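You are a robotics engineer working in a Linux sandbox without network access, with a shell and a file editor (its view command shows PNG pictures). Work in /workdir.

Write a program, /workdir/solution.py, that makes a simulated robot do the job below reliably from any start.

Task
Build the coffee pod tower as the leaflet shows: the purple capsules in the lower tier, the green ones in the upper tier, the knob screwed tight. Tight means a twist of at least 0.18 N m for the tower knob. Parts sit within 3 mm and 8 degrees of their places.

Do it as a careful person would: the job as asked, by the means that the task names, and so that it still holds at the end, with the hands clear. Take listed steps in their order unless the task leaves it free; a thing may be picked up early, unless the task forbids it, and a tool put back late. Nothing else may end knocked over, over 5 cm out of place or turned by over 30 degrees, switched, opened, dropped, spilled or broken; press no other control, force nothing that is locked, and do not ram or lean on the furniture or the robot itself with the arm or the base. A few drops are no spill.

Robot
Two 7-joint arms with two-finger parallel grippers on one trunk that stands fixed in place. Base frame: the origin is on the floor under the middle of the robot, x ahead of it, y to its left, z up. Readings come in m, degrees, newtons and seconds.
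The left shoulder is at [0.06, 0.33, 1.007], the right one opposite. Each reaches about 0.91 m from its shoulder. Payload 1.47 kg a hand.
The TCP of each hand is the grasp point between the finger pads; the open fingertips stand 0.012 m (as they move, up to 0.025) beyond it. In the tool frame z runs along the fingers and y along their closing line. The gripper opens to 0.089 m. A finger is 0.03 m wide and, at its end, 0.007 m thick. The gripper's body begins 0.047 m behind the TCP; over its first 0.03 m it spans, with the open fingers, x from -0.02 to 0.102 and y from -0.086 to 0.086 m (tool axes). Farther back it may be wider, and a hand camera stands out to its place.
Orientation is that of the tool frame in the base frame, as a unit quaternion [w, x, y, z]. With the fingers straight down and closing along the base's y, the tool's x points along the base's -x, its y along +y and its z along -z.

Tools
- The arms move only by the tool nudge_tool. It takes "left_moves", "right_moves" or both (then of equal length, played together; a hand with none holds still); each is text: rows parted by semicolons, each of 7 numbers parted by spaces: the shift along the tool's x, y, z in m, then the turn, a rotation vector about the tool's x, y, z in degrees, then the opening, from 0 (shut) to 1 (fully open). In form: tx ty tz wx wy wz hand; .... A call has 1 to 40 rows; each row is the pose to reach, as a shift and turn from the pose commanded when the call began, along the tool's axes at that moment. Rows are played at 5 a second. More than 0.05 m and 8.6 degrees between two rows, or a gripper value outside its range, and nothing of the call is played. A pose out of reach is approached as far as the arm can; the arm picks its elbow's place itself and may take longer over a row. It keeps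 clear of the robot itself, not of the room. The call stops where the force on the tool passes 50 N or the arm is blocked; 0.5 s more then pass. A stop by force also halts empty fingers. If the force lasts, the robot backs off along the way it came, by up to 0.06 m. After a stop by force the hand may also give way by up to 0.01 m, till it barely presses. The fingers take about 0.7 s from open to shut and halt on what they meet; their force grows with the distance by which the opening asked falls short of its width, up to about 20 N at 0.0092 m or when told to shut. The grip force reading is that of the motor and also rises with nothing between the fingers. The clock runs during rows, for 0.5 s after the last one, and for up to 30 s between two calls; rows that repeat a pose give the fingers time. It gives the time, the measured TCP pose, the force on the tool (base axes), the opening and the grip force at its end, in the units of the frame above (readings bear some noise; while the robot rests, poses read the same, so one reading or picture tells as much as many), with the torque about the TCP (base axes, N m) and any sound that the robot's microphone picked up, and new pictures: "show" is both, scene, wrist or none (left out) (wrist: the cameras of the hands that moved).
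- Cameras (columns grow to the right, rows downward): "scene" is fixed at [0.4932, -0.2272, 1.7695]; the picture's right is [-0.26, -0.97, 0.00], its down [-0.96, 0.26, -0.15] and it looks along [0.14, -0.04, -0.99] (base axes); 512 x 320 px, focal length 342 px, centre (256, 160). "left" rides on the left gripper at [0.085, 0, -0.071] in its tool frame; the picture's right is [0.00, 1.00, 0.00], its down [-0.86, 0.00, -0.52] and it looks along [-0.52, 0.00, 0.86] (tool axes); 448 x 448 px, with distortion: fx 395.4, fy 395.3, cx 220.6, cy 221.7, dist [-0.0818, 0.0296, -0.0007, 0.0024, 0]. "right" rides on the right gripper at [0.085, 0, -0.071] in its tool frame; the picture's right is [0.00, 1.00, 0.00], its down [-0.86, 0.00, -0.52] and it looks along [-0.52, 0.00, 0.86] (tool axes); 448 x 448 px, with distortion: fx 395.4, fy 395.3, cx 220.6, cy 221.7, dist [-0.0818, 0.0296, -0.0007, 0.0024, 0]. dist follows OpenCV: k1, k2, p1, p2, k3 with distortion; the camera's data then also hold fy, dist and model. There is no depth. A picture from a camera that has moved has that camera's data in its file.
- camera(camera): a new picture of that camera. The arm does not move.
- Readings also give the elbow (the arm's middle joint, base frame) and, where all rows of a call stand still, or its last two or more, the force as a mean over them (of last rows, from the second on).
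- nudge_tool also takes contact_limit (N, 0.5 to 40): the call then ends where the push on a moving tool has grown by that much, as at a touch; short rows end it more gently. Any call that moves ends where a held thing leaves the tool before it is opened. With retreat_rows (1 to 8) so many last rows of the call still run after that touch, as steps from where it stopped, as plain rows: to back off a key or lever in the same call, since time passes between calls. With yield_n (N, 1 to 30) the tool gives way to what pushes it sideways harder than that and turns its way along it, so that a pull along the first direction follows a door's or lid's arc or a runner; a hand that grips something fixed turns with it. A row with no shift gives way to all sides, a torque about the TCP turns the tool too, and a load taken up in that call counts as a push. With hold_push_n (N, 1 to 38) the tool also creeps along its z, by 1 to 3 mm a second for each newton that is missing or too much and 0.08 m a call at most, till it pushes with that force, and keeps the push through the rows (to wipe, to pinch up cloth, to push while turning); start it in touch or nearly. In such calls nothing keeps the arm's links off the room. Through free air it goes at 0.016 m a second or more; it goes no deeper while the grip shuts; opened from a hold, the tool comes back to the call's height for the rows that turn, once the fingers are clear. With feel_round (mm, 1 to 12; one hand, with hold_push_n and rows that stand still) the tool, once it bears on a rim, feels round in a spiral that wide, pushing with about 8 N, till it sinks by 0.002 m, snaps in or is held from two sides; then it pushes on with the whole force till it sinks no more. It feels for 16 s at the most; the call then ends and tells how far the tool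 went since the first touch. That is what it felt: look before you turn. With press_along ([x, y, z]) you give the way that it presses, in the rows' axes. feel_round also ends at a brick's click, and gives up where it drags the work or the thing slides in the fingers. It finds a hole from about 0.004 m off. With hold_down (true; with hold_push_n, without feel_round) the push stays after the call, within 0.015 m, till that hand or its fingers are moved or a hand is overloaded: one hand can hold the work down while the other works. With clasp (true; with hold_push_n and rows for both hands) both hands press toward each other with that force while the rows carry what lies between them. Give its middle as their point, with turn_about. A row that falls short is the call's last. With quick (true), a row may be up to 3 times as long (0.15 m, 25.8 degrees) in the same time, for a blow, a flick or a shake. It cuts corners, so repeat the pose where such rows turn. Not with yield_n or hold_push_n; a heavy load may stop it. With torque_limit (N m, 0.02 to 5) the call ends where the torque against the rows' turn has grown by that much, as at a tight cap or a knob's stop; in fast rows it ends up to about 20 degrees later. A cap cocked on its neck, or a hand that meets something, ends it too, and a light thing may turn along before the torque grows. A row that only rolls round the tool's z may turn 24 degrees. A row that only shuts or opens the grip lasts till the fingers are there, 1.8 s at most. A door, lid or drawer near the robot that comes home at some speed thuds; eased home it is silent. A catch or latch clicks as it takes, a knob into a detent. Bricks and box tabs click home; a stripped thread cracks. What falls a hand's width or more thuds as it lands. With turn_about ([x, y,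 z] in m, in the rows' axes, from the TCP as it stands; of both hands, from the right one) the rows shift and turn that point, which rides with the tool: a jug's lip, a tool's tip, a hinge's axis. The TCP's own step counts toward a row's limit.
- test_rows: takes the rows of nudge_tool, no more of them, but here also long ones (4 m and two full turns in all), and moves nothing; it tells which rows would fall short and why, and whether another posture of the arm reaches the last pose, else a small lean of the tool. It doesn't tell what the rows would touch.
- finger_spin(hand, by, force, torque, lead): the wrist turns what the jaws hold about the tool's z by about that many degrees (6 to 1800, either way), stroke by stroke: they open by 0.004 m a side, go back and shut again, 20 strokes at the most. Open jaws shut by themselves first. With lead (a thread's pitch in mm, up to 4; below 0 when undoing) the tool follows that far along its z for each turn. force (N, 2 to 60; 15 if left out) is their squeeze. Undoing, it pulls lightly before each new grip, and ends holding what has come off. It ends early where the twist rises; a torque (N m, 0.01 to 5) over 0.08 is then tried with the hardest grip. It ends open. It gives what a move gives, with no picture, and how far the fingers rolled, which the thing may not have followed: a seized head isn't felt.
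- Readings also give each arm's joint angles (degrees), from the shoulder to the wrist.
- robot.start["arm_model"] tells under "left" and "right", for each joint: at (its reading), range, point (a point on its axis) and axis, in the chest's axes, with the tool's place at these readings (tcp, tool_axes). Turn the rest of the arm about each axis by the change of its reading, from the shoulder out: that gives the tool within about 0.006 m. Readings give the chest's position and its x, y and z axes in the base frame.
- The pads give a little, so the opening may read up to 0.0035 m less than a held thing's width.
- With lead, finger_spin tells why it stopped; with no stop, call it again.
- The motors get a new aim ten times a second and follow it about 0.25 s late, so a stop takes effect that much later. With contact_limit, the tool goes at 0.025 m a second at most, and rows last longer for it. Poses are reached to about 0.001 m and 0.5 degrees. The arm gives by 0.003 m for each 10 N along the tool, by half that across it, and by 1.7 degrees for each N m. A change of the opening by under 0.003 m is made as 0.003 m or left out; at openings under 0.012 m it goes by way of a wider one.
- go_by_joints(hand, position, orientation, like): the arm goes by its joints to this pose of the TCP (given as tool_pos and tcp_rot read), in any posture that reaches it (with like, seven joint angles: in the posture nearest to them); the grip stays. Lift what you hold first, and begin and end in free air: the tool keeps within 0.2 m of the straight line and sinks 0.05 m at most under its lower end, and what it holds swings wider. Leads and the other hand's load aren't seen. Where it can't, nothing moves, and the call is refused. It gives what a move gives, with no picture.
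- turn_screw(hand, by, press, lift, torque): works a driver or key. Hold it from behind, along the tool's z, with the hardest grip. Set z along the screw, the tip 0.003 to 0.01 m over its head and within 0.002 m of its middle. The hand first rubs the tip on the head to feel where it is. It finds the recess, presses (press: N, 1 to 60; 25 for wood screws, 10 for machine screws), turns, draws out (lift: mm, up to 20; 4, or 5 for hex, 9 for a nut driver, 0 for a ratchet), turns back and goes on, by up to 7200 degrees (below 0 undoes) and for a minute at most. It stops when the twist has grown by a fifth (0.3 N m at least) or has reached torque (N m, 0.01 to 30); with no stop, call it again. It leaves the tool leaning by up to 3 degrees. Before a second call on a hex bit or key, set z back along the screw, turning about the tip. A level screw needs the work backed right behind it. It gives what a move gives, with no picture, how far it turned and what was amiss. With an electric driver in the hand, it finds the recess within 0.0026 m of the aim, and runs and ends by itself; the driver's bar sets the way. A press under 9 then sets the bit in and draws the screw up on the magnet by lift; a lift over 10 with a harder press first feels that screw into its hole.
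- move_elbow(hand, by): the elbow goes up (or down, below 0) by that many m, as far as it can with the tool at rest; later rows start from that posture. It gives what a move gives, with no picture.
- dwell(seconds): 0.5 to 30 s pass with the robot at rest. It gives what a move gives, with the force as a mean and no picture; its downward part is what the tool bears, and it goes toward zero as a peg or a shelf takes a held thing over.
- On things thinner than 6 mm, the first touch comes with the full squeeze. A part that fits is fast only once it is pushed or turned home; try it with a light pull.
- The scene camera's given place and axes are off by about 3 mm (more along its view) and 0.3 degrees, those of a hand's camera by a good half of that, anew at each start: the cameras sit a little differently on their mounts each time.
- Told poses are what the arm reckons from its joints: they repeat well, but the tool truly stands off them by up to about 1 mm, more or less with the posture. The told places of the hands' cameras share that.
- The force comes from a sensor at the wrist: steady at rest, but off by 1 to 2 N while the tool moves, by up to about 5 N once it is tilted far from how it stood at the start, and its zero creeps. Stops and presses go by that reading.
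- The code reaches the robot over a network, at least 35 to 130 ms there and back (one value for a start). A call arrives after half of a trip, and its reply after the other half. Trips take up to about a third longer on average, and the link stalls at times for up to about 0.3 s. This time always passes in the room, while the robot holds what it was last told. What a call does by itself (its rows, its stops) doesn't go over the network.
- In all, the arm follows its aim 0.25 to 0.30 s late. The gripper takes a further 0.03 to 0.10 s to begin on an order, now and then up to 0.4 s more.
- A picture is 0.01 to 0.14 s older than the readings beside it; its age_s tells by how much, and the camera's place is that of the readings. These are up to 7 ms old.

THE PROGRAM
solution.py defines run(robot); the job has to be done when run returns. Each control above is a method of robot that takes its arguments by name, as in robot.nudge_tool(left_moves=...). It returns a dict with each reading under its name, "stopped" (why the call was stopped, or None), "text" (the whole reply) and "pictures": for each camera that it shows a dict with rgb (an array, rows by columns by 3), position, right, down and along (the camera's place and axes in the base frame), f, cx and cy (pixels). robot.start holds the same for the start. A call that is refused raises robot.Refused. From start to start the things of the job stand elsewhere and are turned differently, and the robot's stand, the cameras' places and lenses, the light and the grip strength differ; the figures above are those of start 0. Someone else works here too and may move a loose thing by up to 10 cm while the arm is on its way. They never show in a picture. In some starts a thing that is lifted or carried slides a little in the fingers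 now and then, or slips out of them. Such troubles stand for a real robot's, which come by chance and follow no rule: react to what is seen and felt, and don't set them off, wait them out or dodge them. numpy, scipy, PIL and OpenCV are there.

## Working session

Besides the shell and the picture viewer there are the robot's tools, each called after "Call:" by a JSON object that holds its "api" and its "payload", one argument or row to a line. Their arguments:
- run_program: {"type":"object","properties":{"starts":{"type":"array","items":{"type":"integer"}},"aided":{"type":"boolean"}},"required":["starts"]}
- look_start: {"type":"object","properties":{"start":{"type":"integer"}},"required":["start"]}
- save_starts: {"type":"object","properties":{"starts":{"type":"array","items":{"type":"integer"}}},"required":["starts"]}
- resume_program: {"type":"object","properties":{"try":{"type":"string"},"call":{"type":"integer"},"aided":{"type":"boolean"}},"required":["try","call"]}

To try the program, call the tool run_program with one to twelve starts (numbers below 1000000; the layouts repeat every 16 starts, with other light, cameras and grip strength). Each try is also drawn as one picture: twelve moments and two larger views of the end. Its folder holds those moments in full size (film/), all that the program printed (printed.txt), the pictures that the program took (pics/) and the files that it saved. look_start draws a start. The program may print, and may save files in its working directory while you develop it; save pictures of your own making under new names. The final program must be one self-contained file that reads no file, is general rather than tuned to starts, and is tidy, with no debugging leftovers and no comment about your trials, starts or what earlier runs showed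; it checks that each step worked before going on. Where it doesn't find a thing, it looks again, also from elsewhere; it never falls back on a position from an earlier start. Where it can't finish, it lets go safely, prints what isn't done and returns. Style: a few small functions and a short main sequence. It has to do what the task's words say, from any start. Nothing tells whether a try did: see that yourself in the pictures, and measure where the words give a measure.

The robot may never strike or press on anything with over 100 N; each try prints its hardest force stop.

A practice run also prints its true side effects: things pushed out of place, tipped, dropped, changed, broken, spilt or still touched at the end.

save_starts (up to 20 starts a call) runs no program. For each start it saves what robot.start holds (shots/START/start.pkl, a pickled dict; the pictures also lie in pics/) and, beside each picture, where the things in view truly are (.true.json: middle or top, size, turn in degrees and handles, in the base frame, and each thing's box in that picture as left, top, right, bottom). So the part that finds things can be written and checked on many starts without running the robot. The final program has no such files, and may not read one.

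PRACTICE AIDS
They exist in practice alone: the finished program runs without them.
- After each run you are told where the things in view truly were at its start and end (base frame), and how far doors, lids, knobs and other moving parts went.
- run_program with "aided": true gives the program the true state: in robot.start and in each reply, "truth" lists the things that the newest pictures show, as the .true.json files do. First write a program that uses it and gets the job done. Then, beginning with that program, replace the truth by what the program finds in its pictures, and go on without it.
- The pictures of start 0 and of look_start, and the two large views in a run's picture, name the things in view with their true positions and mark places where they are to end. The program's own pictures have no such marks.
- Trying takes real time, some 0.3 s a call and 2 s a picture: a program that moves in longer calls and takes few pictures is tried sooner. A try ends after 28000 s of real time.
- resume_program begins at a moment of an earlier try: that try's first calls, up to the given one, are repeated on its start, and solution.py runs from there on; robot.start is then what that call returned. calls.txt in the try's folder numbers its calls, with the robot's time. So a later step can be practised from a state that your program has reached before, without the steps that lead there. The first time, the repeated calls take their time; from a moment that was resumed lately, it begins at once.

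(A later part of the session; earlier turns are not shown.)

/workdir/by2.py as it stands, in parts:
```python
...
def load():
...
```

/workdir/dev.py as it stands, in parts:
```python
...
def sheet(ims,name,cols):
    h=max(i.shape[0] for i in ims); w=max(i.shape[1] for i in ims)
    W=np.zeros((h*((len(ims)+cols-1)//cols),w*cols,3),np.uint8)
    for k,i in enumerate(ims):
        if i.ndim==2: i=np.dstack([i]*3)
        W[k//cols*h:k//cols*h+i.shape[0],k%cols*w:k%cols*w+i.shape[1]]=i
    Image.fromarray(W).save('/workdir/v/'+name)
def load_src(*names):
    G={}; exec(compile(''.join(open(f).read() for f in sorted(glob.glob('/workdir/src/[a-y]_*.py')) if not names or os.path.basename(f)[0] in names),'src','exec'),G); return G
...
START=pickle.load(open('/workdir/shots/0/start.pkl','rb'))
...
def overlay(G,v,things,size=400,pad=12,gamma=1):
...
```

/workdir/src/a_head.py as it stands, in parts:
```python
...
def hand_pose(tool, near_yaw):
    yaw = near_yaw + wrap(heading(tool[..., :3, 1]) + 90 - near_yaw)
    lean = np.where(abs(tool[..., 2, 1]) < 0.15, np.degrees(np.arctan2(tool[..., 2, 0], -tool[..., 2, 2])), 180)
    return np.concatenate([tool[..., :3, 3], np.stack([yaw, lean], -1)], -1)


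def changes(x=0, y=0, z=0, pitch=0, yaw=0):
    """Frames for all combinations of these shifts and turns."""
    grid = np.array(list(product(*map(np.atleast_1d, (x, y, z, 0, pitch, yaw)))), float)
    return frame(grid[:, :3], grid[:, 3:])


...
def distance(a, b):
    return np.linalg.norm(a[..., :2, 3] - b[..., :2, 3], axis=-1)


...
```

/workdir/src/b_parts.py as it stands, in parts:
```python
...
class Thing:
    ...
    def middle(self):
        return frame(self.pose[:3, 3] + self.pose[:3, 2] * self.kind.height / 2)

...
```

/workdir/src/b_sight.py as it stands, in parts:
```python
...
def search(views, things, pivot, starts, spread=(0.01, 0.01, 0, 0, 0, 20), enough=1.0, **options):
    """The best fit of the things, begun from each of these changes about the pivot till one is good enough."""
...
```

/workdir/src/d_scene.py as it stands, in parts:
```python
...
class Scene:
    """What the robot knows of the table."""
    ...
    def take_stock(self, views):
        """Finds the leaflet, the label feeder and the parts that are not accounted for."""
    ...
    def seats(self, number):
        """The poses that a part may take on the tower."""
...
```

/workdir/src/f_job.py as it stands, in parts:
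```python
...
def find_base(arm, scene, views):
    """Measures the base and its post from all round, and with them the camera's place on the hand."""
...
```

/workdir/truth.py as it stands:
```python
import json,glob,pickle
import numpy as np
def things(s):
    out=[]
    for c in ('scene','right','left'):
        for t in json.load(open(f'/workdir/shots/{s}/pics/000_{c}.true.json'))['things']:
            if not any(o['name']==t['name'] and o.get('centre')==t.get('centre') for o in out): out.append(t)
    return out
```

View /workdir/v/m1.png

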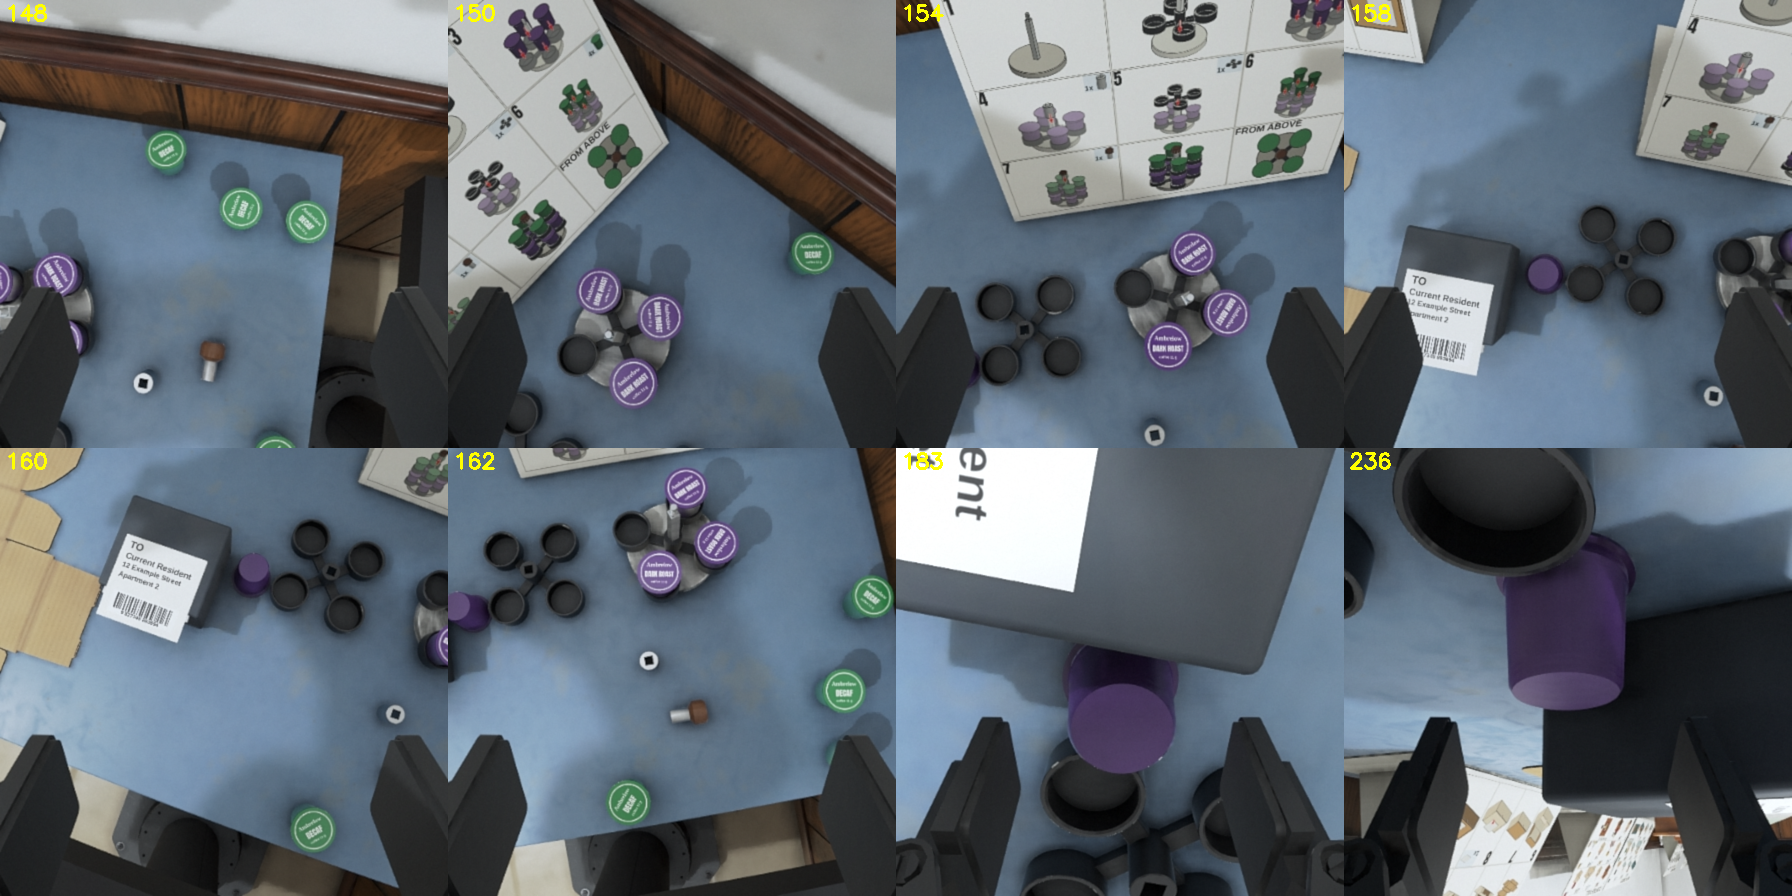

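View /workdir/v/m2.png

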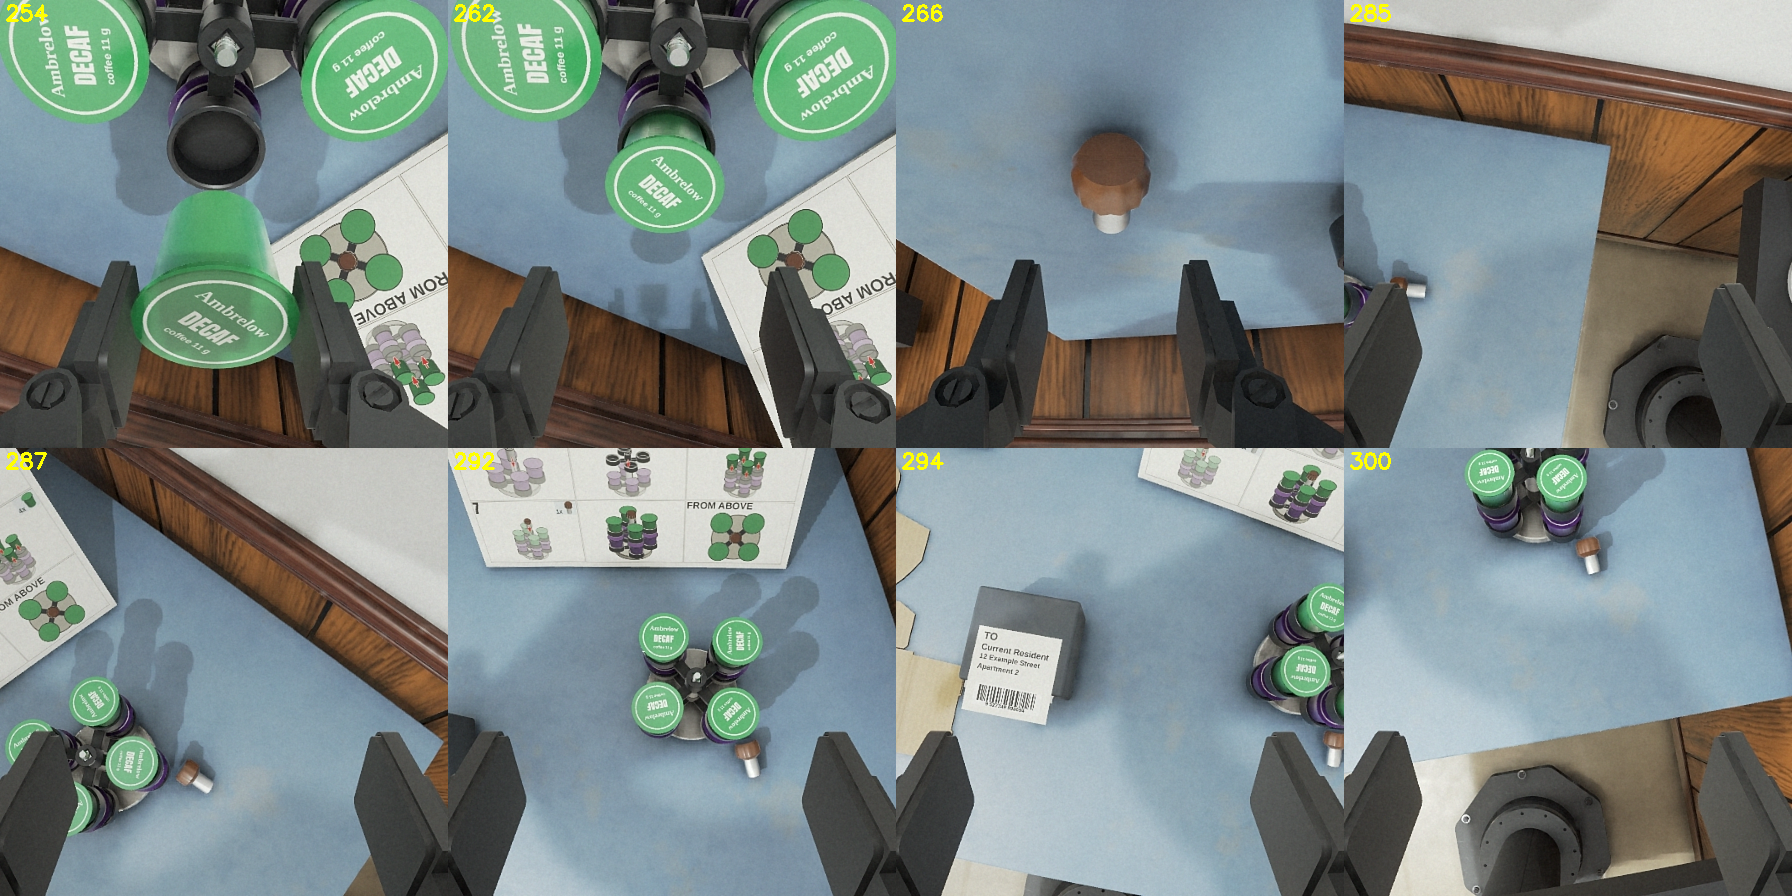

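View /workdir/v/m3.png

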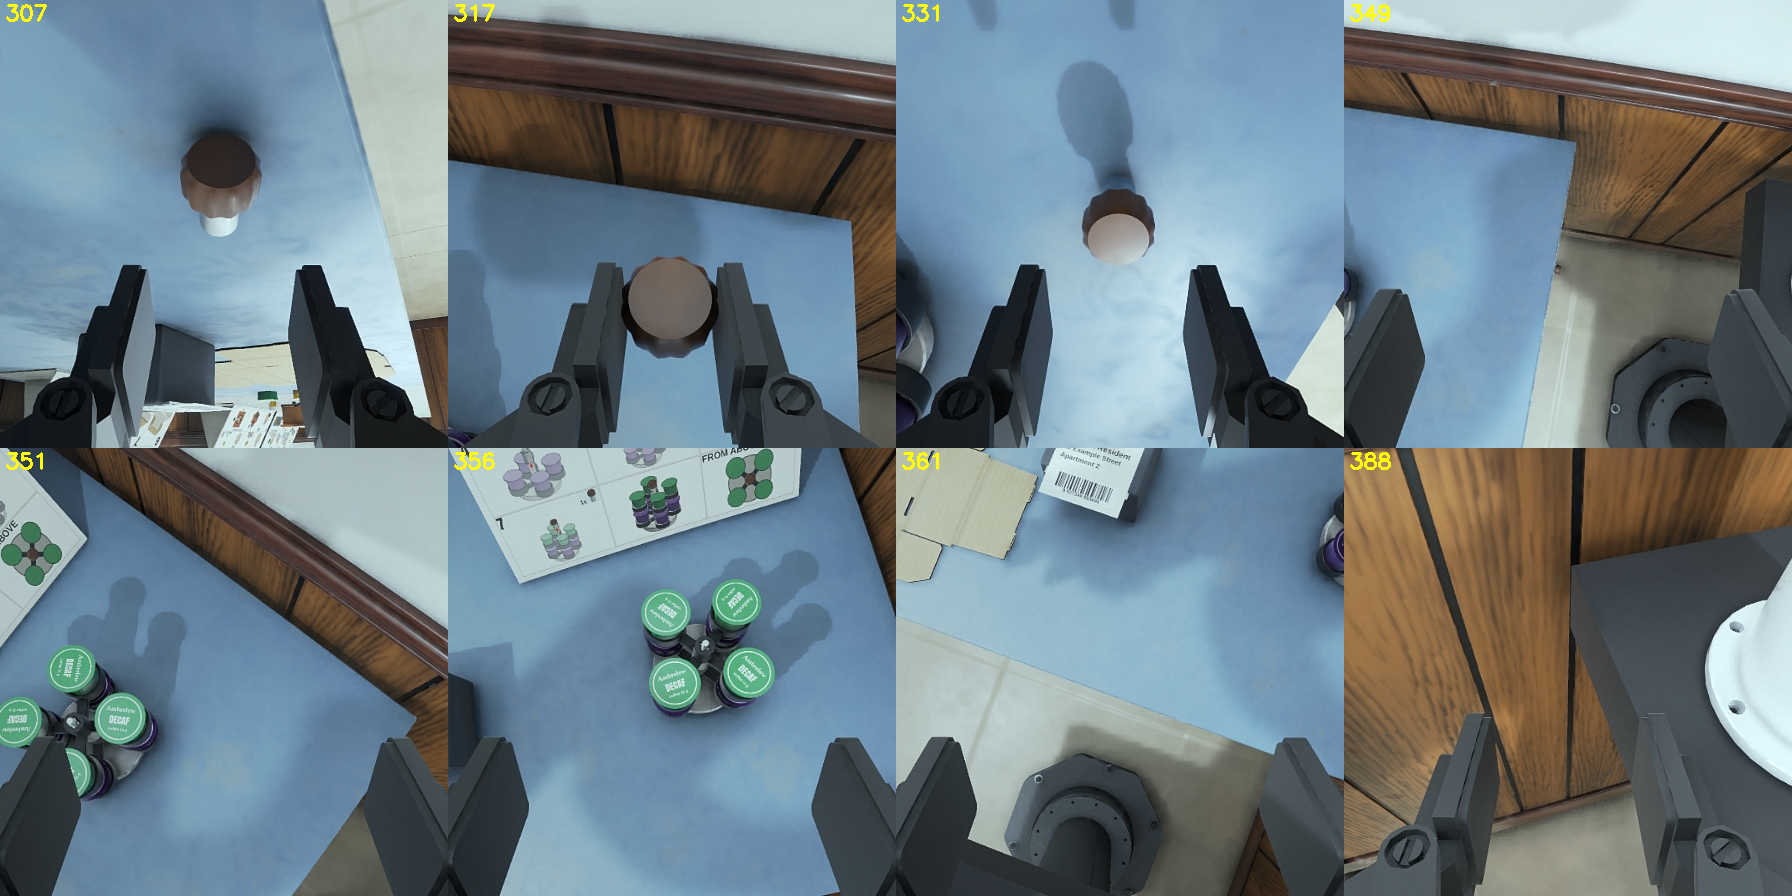

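```bash
cd /workdir && for f in $(grep -l "left the tool\|has left the fingers" runs/*/printed.txt); do d=$(dirname $f); echo "== $d $(grep -c 'left the tool\|has left the fingers' $f) $(tail -1 $f | cut -c1-40)"; if [ -f $d/log.txt ]; then awk '/^STEP/{s=$0} /  grasp/{g=$0} /FAILED.*(left the tool|left the fingers)/{print "   ",s,g; print "    ", substr(p,1,90); w=1} w&&/stock/{print "    ",substr($0,1,420); w=0} {p=$0}' $d/log.txt; fi; done 2>&1 | cut -c1-430 | tail -120
```

```text
== runs/013_start7 1 knob no knob is to be seen
    STEP tier   grasp [ 0.616  -0.0884  0.782  65.4881  0.    ]
     #170 nudge 11 t 306.9 [0.6235, -0.2005, 0.9398] [-118, -41, 112, 90, 39, 76, -75] ey -0.16
== runs/026_start13 1 The tower is built and its knob is tight
    STEP tier   grasp [  0.6526  -0.0037   0.7785 109.178   40.    ]
     #41 nudge 11 t 74.8 [0.6529, -0.0026, 0.9352] [-142, -52, 139, 62, 70, 91, -112] ey -0.202
       stock -0.462 [('lea', 796, -143, 1, 0.81), ('lab', 559, 164, 1, 0.6), ('tie', 682, -349, 1, 0.69), ('tie', 653, 11, 1, 0.67), ('pur', 478, -86, 1, 0.72), ('pur', 494, -165, 1, 0.7), ('pur', 389, -147, 1, 0.7), ('pur', 367, -385, 1, 0.67), ('gre', 464, 76, 1, 0.82), ('gre', 518, -410, 1, 0.76), ('gre', 478, -291, 1, 0.72), ('gre', 720, -142, 1, 0.69), ('kno', 475, -7, 0, 0.63), ('spa', 547, 34, 1, 0.85)]
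== runs/026_start24 1 The tower is built and its knob is tight
    STEP spacer   grasp [  0.476   -0.1471   0.787  100.543    0.    ]
     #189 nudge 8 t 320.9 [0.4768, -0.1468, 0.9215] [-72, -31, 86, 123, 35, 64, -103] ey -0.172
       stock -0.462 [('lea', 749, -230, 1, 0.69), ('lab', 510, 164, 1, 0.67), ('tie', 613, -19, 1, 0.61), ('gre', 319, -96, 1, 0.71), ('gre', 322, -359, 1, 0.62), ('gre', 401, -363, 1, 0.59), ('gre', 505, -420, 1, 0.59), ('kno', 406, -195, 1, 0.6), ('spa', 455, -149, 1, 0.76)]
== runs/027_start18 1 Not done: placing part 5 (purple capsule
    STEP purple capsule   grasp [  0.3908   0.0658   0.7771 -16.3764   0.    ]
     #219 nudge 15 t 394.4 [0.391, 0.0664, 0.9251] [-63, -40, 98, 108, 42, 72, 37] ey -0.1321 F
       stock -0.512 [('lea', 748, -284, 1, 0.73), ('lab', 511, 115, 1, 0.65), ('tie', 618, -400, 1, 0.72), ('pur', 389, 34, 0, 0.53), ('gre', 440, -221, 1, 0.75), ('gre', 392, -92, 1, 0.72), ('gre', 331, -200, 1, 0.66), ('gre', 664, -205, 1, 0.64), ('kno', 471, -446, 0, 0.81), ('spa', 648, -120, 1, 0.87)]
== runs/029_start101 1 The tower is built and its knob is tight
== runs/029_start103 1 Not done: placing part 12 (knob), tighte
== runs/030_start105 1 The tower is built and its knob is tight
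    STEP tier   grasp [  0.7341  -0.3611   0.7811 -51.5355  20.    ]
     #137 nudge 11 t 258.5 [0.7211, -0.3397, 0.941] [-134, -46, 119, 84, 29, 57, 37] ey -0.1961
       stock -0.46 [('lea', 861, -137, 1, 0.91), ('lab', 610, 167, 1, 0.59), ('tie', 739, -364, 1, 0.7), ('gre', 511, -187, 1, 0.76), ('gre', 524, 71, 1, 0.76), ('gre', 429, -254, 1, 0.72), ('gre', 590, -388, 1, 0.69), ('kno', 507, -117, 0, 0.71)]
== runs/031_start117 2 The tower is built and its knob is tight
    STEP tier   grasp [  0.5994  -0.3689   0.7785 -86.1971  40.    ]
     #49 nudge 18 t 87.8 [0.5993, -0.3683, 0.9102] [-113, -41, 112, 109, -3, 54, 93] ey -0.1589
       stock -0.464 [('lea', 731, -79, 1, 0.72), ('lab', 509, 163, 1, 0.63), ('tie', 604, -378, 1, 0.63), ('tie', 593, -8, 1, 0.59), ('pur', 350, 32, 1, 0.62), ('pur', 319, -408, 1, 0.51), ('pur', 400, -383, 1, 0.47), ('pur', 350, -93, 1, 0.45), ('gre', 367, 132, 1, 0.67), ('gre', 432, -56, 1, 0.63), ('gre', 378, -180, 1, 0.52), ('gre', 373, -256, 1, 0.48), ('kno', 653, -197, 0, 0.67), ('spa', 318, -245, 1, 0.71)]
    STEP green capsule   grasp [   0.4328   -0.0565    0.794  -114.1148    0.    ]
     #305 nudge 15 t 549.7 [0.4928, -0.1396, 0.94] [-76, -20, 93, 118, 23, 63, 82] ey -0.215 F 
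       stock -0.464 [('lea', 731, -80, 1, 0.66), ('lab', 509, 163, 1, 0.56), ('gre', 367, 132, 1, 0.68), ('gre', 438, -115, 1, 0.48), ('kno', 514, -359, 0, 0.7)]
== runs/033_start214 1 The tower is built and its knob is tight
    STEP tier   grasp [ 0.7706 -0.3428  0.78   16.7341 30.    ]
     #48 nudge 20 t 89.8 [0.7525, -0.3227, 0.9401] [-140, -42, 124, 88, 57, 50, -50] ey -0.224 
       stock -0.462 [('lea', 922, -180, 1, 0.8), ('lab', 660, 164, 1, 0.6), ('tie', 776, -342, 1, 0.69), ('tie', 793, -30, 1, 0.68), ('pur', 494, -255, 1, 0.57), ('pur', 562, -67, 1, 0.54), ('pur', 570, 71, 1, 0.57), ('pur', 508, -343, 1, 0.52), ('gre', 591, -281, 1, 0.61), ('gre', 828, -144, 1, 0.58), ('gre', 635, -54, 1, 0.58), ('gre', 596, -412, 1, 0.56), ('kno', 481, -97, 0, 0.68), ('spa', 792, 117, 1, 0.82)]
== runs/034_start308 2 The tower is built and its knob is tight
== runs/034_start310 1 Not done: placing part 12 (knob), tighte
== runs/034_start312 1 Not done: placing part 5 (purple capsule
== runs/034_start319 1 Not done: placing part 12 (knob), tighte
```

```bash
cd /workdir && cat pc.py fake.py fault.py | head -150; cat offline.py | head -80
```

```text
# planner coverage: one part is moved or has fallen; perception is stubbed
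from dev import *
import time,sys,os,pickle,types
from fake import Fake
G=load_src(); G['log']=lambda *a:None
g=types.SimpleNamespace(**G)
def scene_of(n):
    sc=g.Scene(); sc.wall,sc.area,L=pickle.load(open(f'/workdir/v/layout{n}.pkl','rb')); K={G[n].name:G[n] for n in NAMES.values()}
    sc.fixtures,sc.loose,tw=[[g.Thing(K[n],p,1) for n,p in l] for l in L]; sc.tower={0:tw[0]}
    return sc
def seated(a,s,n,seat): s.tower[n]=g.Thing(g.PLAN[n][0],seat)
G.update(View=lambda arm:None,see_again=lambda a,p:True,see_in_hand=lambda a:None,see_tower=lambda v,t:t,check_seated=seated,check_grip=lambda a:None)
def case(n,seed,mode):
    rng=np.random.default_rng([n,seed]); sc=scene_of(n); xmin=min(t.middle[0,3] for t in sc.loose)
    step=int(rng.integers(1,13))
    while mode=='fallen' and g.PLAN[step][0] is g.TIER: step=int(rng.integers(1,13))
    for k in range(1,step+1):
        part=min((t for t in sc.loose if t.kind is g.PLAN[k][0]),key=lambda t:g.distance(t.pose,sc.tower[0].pose))
        if k<step: sc.loose.remove(part); seated(None,sc,k,sc.seats(k)[0])
    old=part.pose; occ=g.grown(sc.heights(part),0.004 if mode=='fallen' else 0.012)>g.TABLE+0.001
    for _ in range(200):
        a=rng.uniform(0,2*np.pi); d=rng.uniform(0.03,0.10) if mode=='moved' else abs(rng.normal(0,0.06))
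        sh=g.frame((d*np.cos(a),d*np.sin(a),0))
        part.pose=sh@old if mode=='moved' else sh@g.frame((*old[:2,3],0.74),g.UP*rng.uniform(0,360))@part.kind.on_side
        if part.middle[0,3]>xmin-0.02 and not (occ&(g.heights([part])>g.TABLE+0.001)).any(): break
    else: part.pose=old
    return sc,step,part
def dry(n,seed,mode,verbose=False):
    sc,step,part=case(n,seed,mode); F=Fake(G,n); arms=(g.Arm(F,'right'),g.Arm(F,'left')); out=[]
    def lg(*a):
        if a[0] in('  grasp','  place'):
            h=a[1]; out.append('%s(%.0f,%.0f)'%(a[0][2],h[3],h[4]))
        if a[0]=='  turned': F.pull=True
    G['log']=lg
    g.park(arms[1],sc); g.look_from(arms[0],sc,g.VIEWPOINTS[-1:]); t0=time.time(); m=part.middle[:2,3].copy(); hd=g.heading(part.pose[:3,2])
    res='ok'
    try:
        k=step
        while part in sc.loose:
            G['add_part'](arms,sc,k); k+=1
    except g.Failed as e: res='FAILED '+str(e)
    print(mode,n,seed,step,part.kind.name,np.round(m*1000),'wall %.0f'%(1000*(m[1]-sc.wall)),'h%.0f'%hd if part.lies else '',res,'%.0fs'%(time.time()-t0),' '.join(out),flush=True)
if __name__=='__main__':
    for seed in eval(sys.argv[2]):
        for n in range(16): dry(n,seed,sys.argv[1])
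# kinematic stand-in for the robot, for offline checks of the motion code
import pickle,numpy as np
from scipy.spatial.transform import Rotation
class Fake:
    def __init__(s,G,start):
        s.G=G; s.start=pickle.load(open(f'/workdir/shots/{start}/start.pkl','rb')); s.rep=dict(s.start); s.rep['stopped']=None
        s.arms={k:G['Arm'](s,k) for k in('left','right')}; s.hist={'left':[],'right':[]}; s.calls=[]
    def put(s,side,q,w=None):
        A=s.arms[side]; T=A.links(q)[0]; x,y,z,ww=Rotation.from_matrix(T[:3,:3]).as_quat()
        s.rep=dict(s.rep); s.rep.update({side+'_tool_pos':T[:3,3],side+'_tcp_rot':[ww,x,y,z],side+'_joint angles':q})
        if w is not None: s.rep[side+'_width']=w
        A.read(s.rep); return s.rep
    def nudge_tool(s,**k):
        side='left' if 'left_moves' in k else 'right'; A=s.arms[side]; G=s.G
        rows=np.array([r.split() for r in k[side+'_moves'].split(';')],float); T=A.tool@G['frame'](rows[:,:3],rows[:,3:6])
        H=np.c_[T[:,:3,3],G['heading'](T[:,:3,1])+90,np.degrees(np.arctan2(T[:,2,0],-T[:,2,2]))]
        Q=A.predict(A.joints,np.repeat(H,2,0)); s.hist[side]+=list(Q); s.calls.append(('nudge',len(rows)))
        w=rows[-1,6]*0.089
        if len(rows)==1 and w<A.width-0.015: s.stop=A.width-0.014
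        s.rep[side+'_wrist_force']=[0,0,-3*getattr(s,'pull',0)]; s.pull=False
        s.rep['stopped']=None
        if 'torque_limit' in k: s.n=getattr(s,'n',0)+1; s.rep['stopped']='torque' if s.n>9 else None
        s.rep[side+'_ft_torque']=[0,0,0]
        if w>getattr(s,'stop',0): s.stop=0
        return s.put(side,Q[-1],max(w,s.stop))
    def move_elbow(s,hand,by):
        A=s.arms[hand]; Q=A.predict(A.joints,[A.hand]*12,True); s.hist[hand]+=list(Q); s.calls.append(('elbow',by)); return s.put(hand,Q[-1])

# ---- practice only: let go of some parts on purpose, to exercise the recovery
_bring, _n = bring, [0]
def bring(arm, scene, goals):
    if not _n[0]:
        rng = np.random.default_rng(int(abs(arm.mount[:3, 3]).sum() * 1e9))
        _n.append({int(k): (rng.uniform(0.03, 0.12), rng.uniform(-25, 25)) for k in (rng.integers(2, 6), rng.integers(7, 10), rng.integers(11, 17))})
    _n[0] += 1
    if _n[0] in _n[1]:
        rise, lean = _n[1][_n[0]]
        log('  DROP', arm.held.kind.name, rise, lean)
        arm.move(above(arm.hand, arm.hand[2] + rise))
        if arm.held.kind is not TIER: arm.move(arm.hand + (0, 0, 0, 0, lean * (rise > 0.05) * (abs(arm.hand[4]) < 25)))
        arm.grip(arm.width + 0.02)
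        raise Failed('dropped on purpose')
    return _bring(arm, scene, goals)
# kinematic dry run of the whole job on recorded scenes, with perception stubbed
from dev import *
import time,sys,os,pickle,types
from fake import Fake
from truth import things
G=load_src(); G['log']=lambda *a:None
g=types.SimpleNamespace(**G)
def scene_of(run):
    f=f"/workdir/v/layout{run}.pkl"
    sc=g.Scene(); sc.wall,sc.area,L=pickle.load(open(f,'rb')); K={G[n].name:G[n] for n in NAMES.values()}
    sc.fixtures,sc.loose,tw=[[g.Thing(K[n],p,1) for n,p in l] for l in L]; sc.tower={0:tw[0]}
    return sc
def dry(run,mode):
    sc=scene_of(run); F=Fake(G,int(run)); arms=(g.Arm(F,'right'),g.Arm(F,'left')); out=[]
    for t in sc.loose:
        if mode=='head' and t.kind in (g.KNOB,g.GREEN): t.pose=g.frame((*t.middle[:2,3],0.74+t.kind.height))@g.frame(turn=g.UP*np.random.uniform(0,360))@g.frame(turn=(0,180,0))
        if mode=='head' and t.kind in (g.PURPLE,g.SPACER): t.pose=g.frame((*t.middle[:2,3],0.74))@g.frame(turn=g.UP*np.random.uniform(0,360))@t.kind.on_side
    H=dict(G)
    def seated(a,s,n,seat): s.tower[n]=g.Thing(g.PLAN[n][0],seat)
    G.update(View=lambda arm:None,see_again=lambda a,p:True,see_in_hand=lambda a:None,see_tower=lambda v,t:t,check_seated=seated,check_grip=lambda a:None)
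    def lg(*a):
        if a[0] in('  grasp','  place'):
            h=a[1]; out.append('%s(%.0f,%.0f)'%(a[0][2],h[3]-g.heading(h[:3]-arms[0].shoulder),h[4]))
        if a[0]=='  turned': F.pull=True
    G['log']=lg
    g.park(arms[1],sc); g.look_from(arms[0],sc,g.VIEWPOINTS+g.ELSEWHERE[np.random.randint(3)])
    t0=time.time()
    try:
        for n in sc.missing:
            out.append('| '+g.PLAN[n][0].name[:3]); g.add_part(arms,sc,n)
        g.screw_tight(arms[0],sc); g.look_round(arms[0],sc,sc.tower[0],0.96); g.park(arms[0],sc)
    except g.Failed as e: out.append('FAILED '+str(e))
    G.update(H)
    Q=np.array(F.hist['right']); L=arms[0].links(Q)[1]
    print(run,'%.0fs'%(time.time()-t0),len(F.calls),'calls',sum(c[1] for c in F.calls if c[0]=='nudge'),'rows; qmin',Q.min(0).round(),'qmax',Q.max(0).round(),'elbow %.3f W %.3f'%(L[:,3,1].min()-sc.wall,L[:,4,1].min()-sc.wall),'left',len(F.hist['left']),'\n   ',' '.join(out),flush=True)
for run in sys.argv[2:]: dry(run,sys.argv[1])
```

```bash
cd /workdir && cat > pv.py <<'E'
# views from a run's saved pictures alone
from dev import *
import json
def pview(G,run,n,w=0.089,arm=None):
    f=glob.glob(f'/workdir/runs/{run}/pics/{n:03d}_*.png')[0]; side='left' if 'left' in f else 'right'
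    p=json.load(open(f[:-3]+'json')); p['rgb']=np.array(Image.open(f).convert('RGB'))
    cam=np.eye(4); cam[:3]=np.array([p[k] for k in('right','down','along','position')]).T
    p0=START['pictures'][side]; c0=np.eye(4); c0[:3]=np.array([p0[k] for k in('right','down','along','position')]).T
    A0=G['Arm'](types.SimpleNamespace(start=START),side)
    tool=cam@np.linalg.inv(c0)@A0.tool
    A=types.SimpleNamespace(robot=types.SimpleNamespace(camera=lambda camera:{'pictures':{side:p}}),side=side,tool=tool,width=w,mount=np.eye(4))
    v=G['View'](A)
    if arm is not None: v.arm=arm
    return v
def pviews(G,run,ns,w=0.089,arm=None):
    V=[]
    for n in ns: V.append(pview(G,run,n,w,arm or (V[0].arm if V else None)))
    return V
E
cat > d312.py <<'E'
from pv import *
G=load_src(); G['log']=print; g=types.SimpleNamespace(**G)
run='034_start312'
V0=pviews(G,run,[8,10,16,20,22,24]); C=pviews(G,run,[32,34,37,40],arm=V0[0].arm); arm=V0[0].arm
sc=g.Scene(); G['look_round']=lambda *a:C
g.find_base(arm,sc,V0)
for k in (1,): sc.tower[k]=g.Thing(g.TIER,sc.seats(k)[0])
for k in (2,3,4,5): sc.tower[k]=g.Thing(g.PURPLE,sc.seats(k)[0])
k=min((2,3,4,5),key=lambda k:np.linalg.norm(sc.tower[k].pose[:2,3]-(0.64,-0.155))); del sc.tower[k]
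V=pviews(G,run,[148,150,154,158,160,162],arm=arm); sc.take_stock(V)
for t in sc.things: print(t.kind.name,t.middle[:3,3],t.pose[2,2].round(2),round(t.support,2))
part=[t for t in sc.loose if t.kind is g.PURPLE][0]; ims=[overlay(G,v,[part]) for v in V[3:]]
for n in (183,236,282,334,388,392,440,487,538):
    v=pview(G,run,n,0.064,arm); print(n,g.hand_pose(v.tool,0))
    for hid in (0,1):
        v.hidden=[s for t in sc.things if t is not part for s in t.solids] if hid else []
        seen,=g.search([v],[part],part.middle,g.changes((0,-0.01,0.01),(0,-0.01,0.01)),enough=0.8,reaches=g.FAR)
        print('   ',hid,seen.middle[:3,3],round(seen.support,2))
        if n in(183,236,282,334): ims.append(overlay(G,v,[seen],gamma=0.7))
sheet(ims,'m.png',4)
E
OMP_NUM_THREADS=1 python3 d312.py
```

```text
  base [ 0.6143 -0.2015  0.74  ] 20.47205677060539 0.7075047355270617 mount [-0.4795  1.5849  1.3204] [np.float64(0.73), np.float64(0.71), np.float64(0.69), np.float64(0.69)]
  post 18.893609813142806
leaflet [ 0.7477 -0.2323  0.8725] 1.0 0.74
label feeder [0.5088 0.1622 0.7775] 1.0 0.61
tier [ 0.6114 -0.0215  0.755 ] 1.0 0.65
purple capsule [0.5776 0.0666 0.7625] -1.0 0.61
green capsule [ 0.3173 -0.0982  0.7625] 1.0 0.55
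green capsule [ 0.5031 -0.4243  0.7625] 1.0 0.53
green capsule [ 0.3205 -0.3634  0.7625] 1.0 0.51
green capsule [ 0.4001 -0.3665  0.7625] 1.0 0.49
knob [ 0.4053 -0.1843  0.755 ] 0.0 0.76
spacer [ 0.4747 -0.1486  0.756 ] 1.0 0.79
base [ 0.6143 -0.2015  0.7987] 1.0 0.0
tier [ 0.6143 -0.2015  0.769 ] 1.0 0.0
purple capsule [ 0.567  -0.1783  0.7795] 1.0 0.0
purple capsule [ 0.5911 -0.2488  0.7795] 1.0 0.0
purple capsule [ 0.6616 -0.2247  0.7795] 1.0 0.0
183 [  0.5786   0.0637   0.8175 101.6035  10.2571]
    0 [0.5788 0.0669 0.7625] 0.44
    1 [0.5787 0.0664 0.7625] 0.56
236 [   0.5743    0.0596    0.8201 -111.4353  -34.8863]
    0 [0.5778 0.07   0.7625] 0.41
    1 [0.5784 0.0688 0.7625] 0.62
282 [  0.5774   0.064    0.8185 102.0599   9.9384]
    0 [0.5786 0.0669 0.7625] 0.44
    1 [0.5784 0.0663 0.7625] 0.66
334 [   0.5745    0.06      0.821  -112.9667  -34.9785]
    0 [0.5779 0.0704 0.7625] 0.4
    1 [0.5786 0.069  0.7625] 0.61
388 [ 0.5722  0.0565  0.8168 64.0928 60.3014]
    0 [0.5786 0.067  0.7625] 0.71
    1 [0.5786 0.067  0.7625] 0.71
392 [ 0.5781  0.0632  0.8187 85.7144  9.6472]
    0 [0.579  0.0666 0.7625] 0.41
    1 [0.5791 0.0664 0.7625] 0.55
440 [ 0.5771  0.0637  0.8179 98.4268 10.2215]
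    0 [0.5791 0.0673 0.7625] 0.41
    1 [0.5792 0.0677 0.7625] 0.53
487 [ 0.5738  0.0627  0.8252 75.5637 10.1407]
    0 [0.5788 0.0666 0.7625] 0.5
    1 [0.5789 0.0661 0.7625] 0.62
538 [   0.5746    0.0592    0.8205 -114.2727  -34.9424]
    0 [0.5779 0.0699 0.7625] 0.42
    1 [0.5785 0.0688 0.7625] 0.61
```

View /workdir/v/m.png

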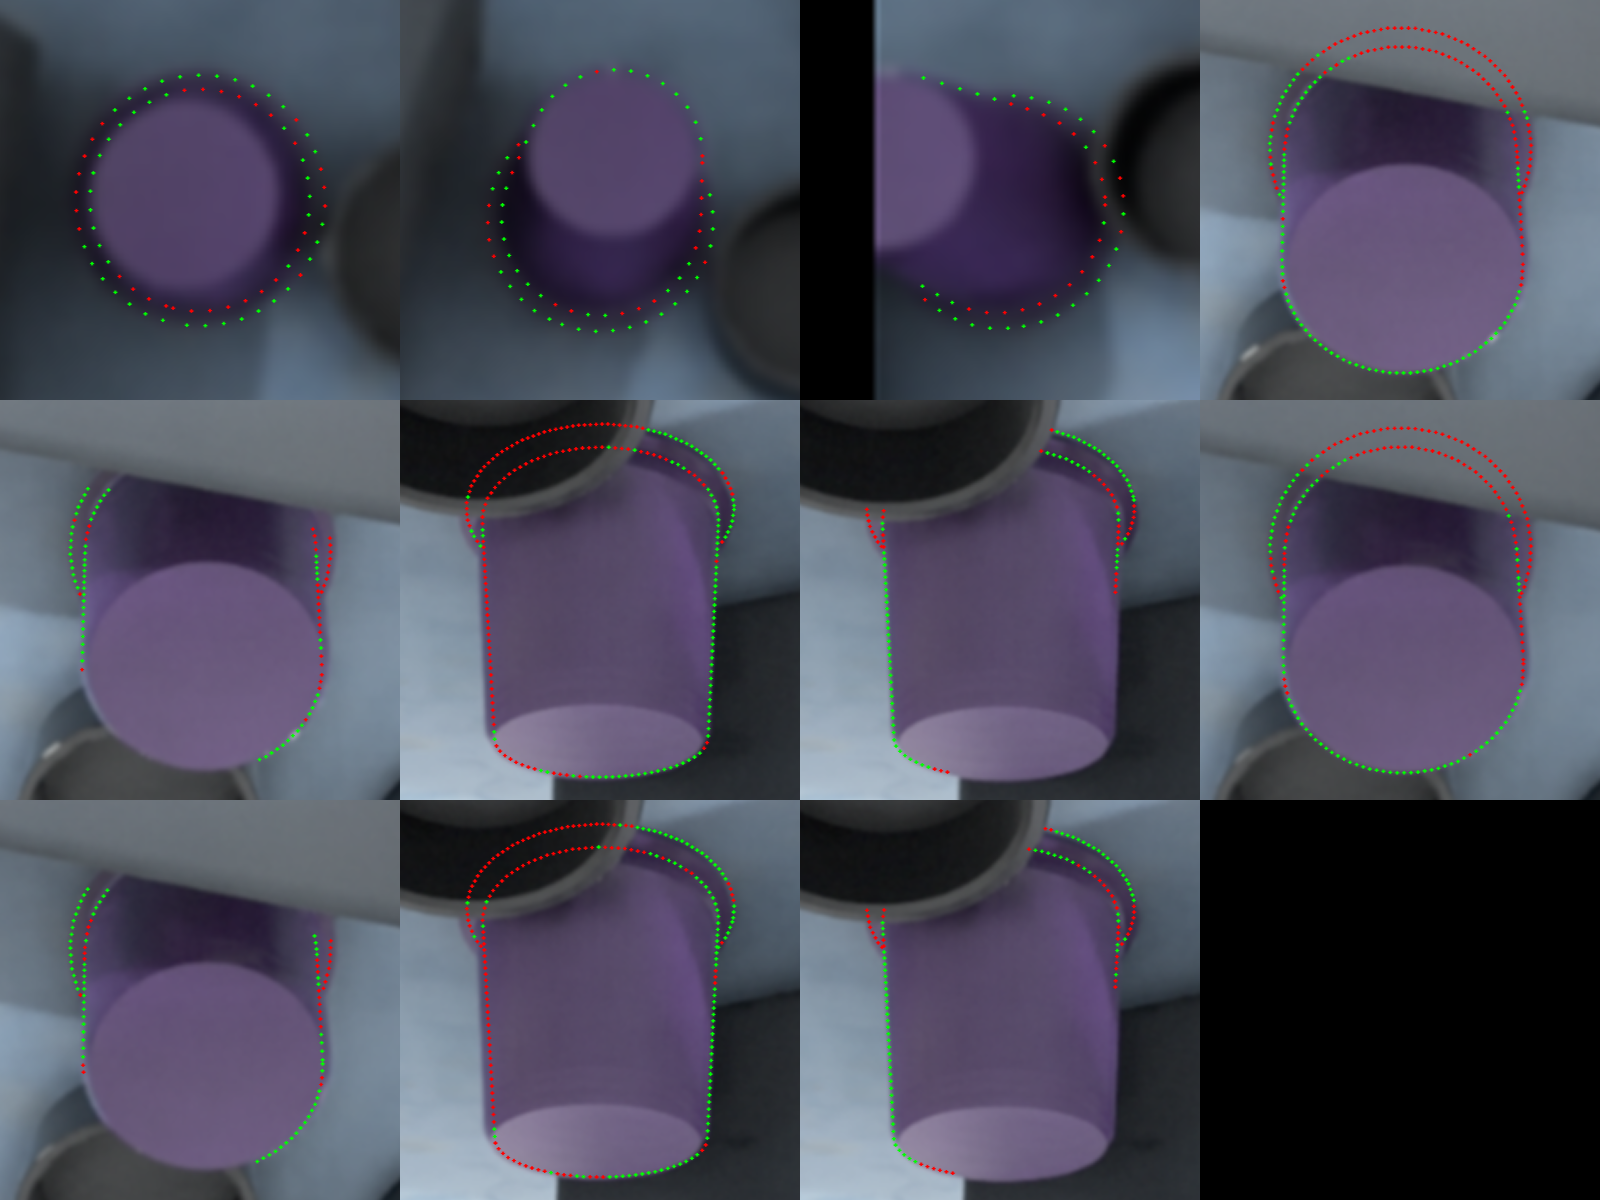

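```bash
cd /workdir && cat >> d312.py <<'E'
lathe=g.lathe
def hide(v,part):
    toward=(v.camera-part.middle)[:2,3]
    v.hidden=[s for t in sc.things if t is not part and 0<(t.pose-part.middle)[:2,3]@toward and g.distance(t.pose,part.pose)<0.15 for s in t.solids]
W=[pview(G,run,n,0.064,arm) for n in (183,236,388,392,487,538)]
for v in W: hide(v,part)
for r0 in (17.5,18,18.4,18.8):
  for r1 in (21.6,22,22.4):
    for rim in (45,43):
        K=g.replace(g.PURPLE,solids=[lathe('face',(r0,0)),lathe("body",(r0,0),(r1,43)),lathe("face",(25,rim),(25,45)),lathe("light", (21.6, 45)), lathe("dark", (20.2, 45))])
        p=g.Thing(K,part.pose)
        print(r0,r1,rim,[round(float(g.search([v],[p],p.middle,g.changes((0,0.004)),spread=(0.01,0.01,0.002,0,0,20),reaches=g.FAR)[0].support),2) for v in W])
E
OMP_NUM_THREADS=1 python3 d312.py | tail -24; python3 -c "
import json,glob
t=json.load(open(glob.glob('/workdir/shots/0/pics/*scene.true.json')[0]))
for x in (t if isinstance(t,list) else t['things']): print(x)" | cut -c1-220 | head -20
```

```text
17.5 21.6 45 [0.74, 0.59, 0.7, 0.7, 0.67, 0.57]
17.5 21.6 43 [0.74, 0.62, 0.69, 0.72, 0.71, 0.65]
17.5 22 45 [0.77, 0.68, 0.71, 0.71, 0.69, 0.69]
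17.5 22 43 [0.79, 0.71, 0.7, 0.73, 0.71, 0.7]
17.5 22.4 45 [0.76, 0.72, 0.69, 0.72, 0.68, 0.72]
17.5 22.4 43 [0.79, 0.75, 0.7, 0.75, 0.72, 0.76]
18 21.6 45 [0.69, 0.57, 0.68, 0.67, 0.69, 0.58]
18 21.6 43 [0.75, 0.6, 0.68, 0.73, 0.71, 0.61]
18 22 45 [0.7, 0.6, 0.69, 0.66, 0.67, 0.61]
18 22 43 [0.77, 0.63, 0.69, 0.72, 0.7, 0.64]
18 22.4 45 [0.73, 0.64, 0.68, 0.68, 0.67, 0.65]
18 22.4 43 [0.78, 0.67, 0.69, 0.72, 0.71, 0.68]
18.4 21.6 45 [0.68, 0.52, 0.65, 0.64, 0.68, 0.56]
18.4 21.6 43 [0.7, 0.58, 0.66, 0.67, 0.69, 0.58]
18.4 22 45 [0.67, 0.54, 0.65, 0.63, 0.67, 0.61]
18.4 22 43 [0.71, 0.61, 0.66, 0.66, 0.69, 0.63]
18.4 22.4 45 [0.67, 0.62, 0.65, 0.63, 0.65, 0.63]
18.4 22.4 43 [0.72, 0.64, 0.66, 0.66, 0.68, 0.65]
18.8 21.6 45 [0.62, 0.5, 0.61, 0.61, 0.64, 0.54]
18.8 21.6 43 [0.65, 0.52, 0.62, 0.62, 0.66, 0.56]
18.8 22 45 [0.63, 0.53, 0.6, 0.62, 0.64, 0.55]
18.8 22 43 [0.64, 0.5, 0.62, 0.62, 0.65, 0.58]
18.8 22.4 45 [0.64, 0.56, 0.6, 0.6, 0.62, 0.56]
18.8 22.4 43 [0.64, 0.52, 0.62, 0.61, 0.63, 0.58]
{'name': 'pod tower base', 'centre': [0.72, -0.282, 0.799], 'size': [0.116, 0.116, 0.117], 'yaw': -94.0, 'tilt': 0, 'foot_top_z': [0.74, 0.857], 'box': [235, 116, 273, 154]}
{'name': 'pod tier', 'centre': [0.796, -0.11, 0.755], 'size': [0.121, 0.121, 0.03], 'yaw': 0.0, 'tilt': 0, 'foot_top_z': [0.74, 0.77], 'box': [171, 103, 216, 148]}
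{'name': 'purple coffee capsule', 'centre': [0.491, -0.078, 0.762], 'size': [0.05, 0.05, 0.045], 'yaw': 42.0, 'tilt': 0, 'foot_top_z': [0.74, 0.785], 'box': [196, 218, 214, 236]}
{'name': 'purple coffee capsule', 'centre': [0.623, -0.043, 0.762], 'size': [0.05, 0.05, 0.045], 'yaw': -92.0, 'tilt': 0, 'foot_top_z': [0.74, 0.785], 'box': [174, 176, 192, 194]}
{'name': 'purple coffee capsule', 'centre': [0.535, -0.287, 0.762], 'size': [0.05, 0.05, 0.045], 'yaw': -79.0, 'tilt': 0, 'foot_top_z': [0.74, 0.785], 'box': [263, 184, 281, 202]}
{'name': 'purple coffee capsule', 'centre': [0.512, -0.507, 0.762], 'size': [0.05, 0.05, 0.045], 'yaw': 110.0, 'tilt': 0, 'foot_top_z': [0.74, 0.785], 'box': [338, 173, 357, 190]}
{'name': 'pod tier', 'centre': [0.79, -0.462, 0.755], 'size': [0.121, 0.121, 0.03], 'yaw': -99.0, 'tilt': 0, 'foot_top_z': [0.74, 0.77], 'box': [284, 78, 326, 120]}
{'name': 'green coffee capsule', 'centre': [0.482, -0.431, 0.762], 'size': [0.05, 0.05, 0.045], 'yaw': -173.0, 'tilt': 0, 'foot_top_z': [0.74, 0.785], 'box': [317, 189, 334, 207]}
{'name': 'green coffee capsule', 'centre': [0.46, -0.185, 0.762], 'size': [0.05, 0.05, 0.045], 'yaw': -18.0, 'tilt': 0, 'foot_top_z': [0.74, 0.785], 'box': [236, 219, 253, 237]}
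{'name': 'green coffee capsule', 'centre': [0.641, -0.459, 0.762], 'size': [0.05, 0.05, 0.045], 'yaw': 140.0, 'tilt': 0, 'foot_top_z': [0.74, 0.785], 'box': [311, 135, 328, 152]}
{'name': 'green coffee capsule', 'centre': [0.593, -0.129, 0.762], 'size': [0.05, 0.05, 0.045], 'yaw': 164.0, 'tilt': 0, 'foot_top_z': [0.74, 0.785], 'box': [205, 179, 223, 196]}
{'name': 'spacer sleeve', 'centre': [0.607, -0.211, 0.756], 'size': [0.022, 0.022, 0.032], 'yaw': -52.0, 'tilt': 0, 'foot_top_z': [0.74, 0.772], 'box': [237, 172, 245, 181]}
{'name': 'tower knob', 'centre': [0.6, -0.358, 0.755], 'size': [0.03, 0.03, 0.043], 'yaw': 150.0, 'tilt': 90, 'foot_top_z': [0.74, 0.77], 'box': [285, 158, 295, 174]}
{'name': 'label', 'centre': [0.66, 0.065, 0.815], 'size': [0.095, 0.095, 0.0], 'yaw': -90.0, 'tilt': 0, 'foot_top_z': [0.814, 0.816], 'box': [119, 161, 160, 202]}
{'name': 'label feeder', 'centre': [0.696, 0.065, 0.777], 'size': [0.12, 0.118, 0.075], 'yaw': -90.0, 'tilt': 0, 'foot_top_z': [0.74, 0.815], 'box': [112, 144, 168, 193]}
{'name': 'mailer right inner wall', 'centre': [0.603, 0.182, 0.741], 'handles': [[0.603, 0.156, 0.741]], 'moves': 'turns', 'axis': [-1.0, 0.0, 0.0], 'pivot': [0.603, 0.216, 0.741], 'now': 0.0, 'shut_open': [90.0, 0.0], '
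```

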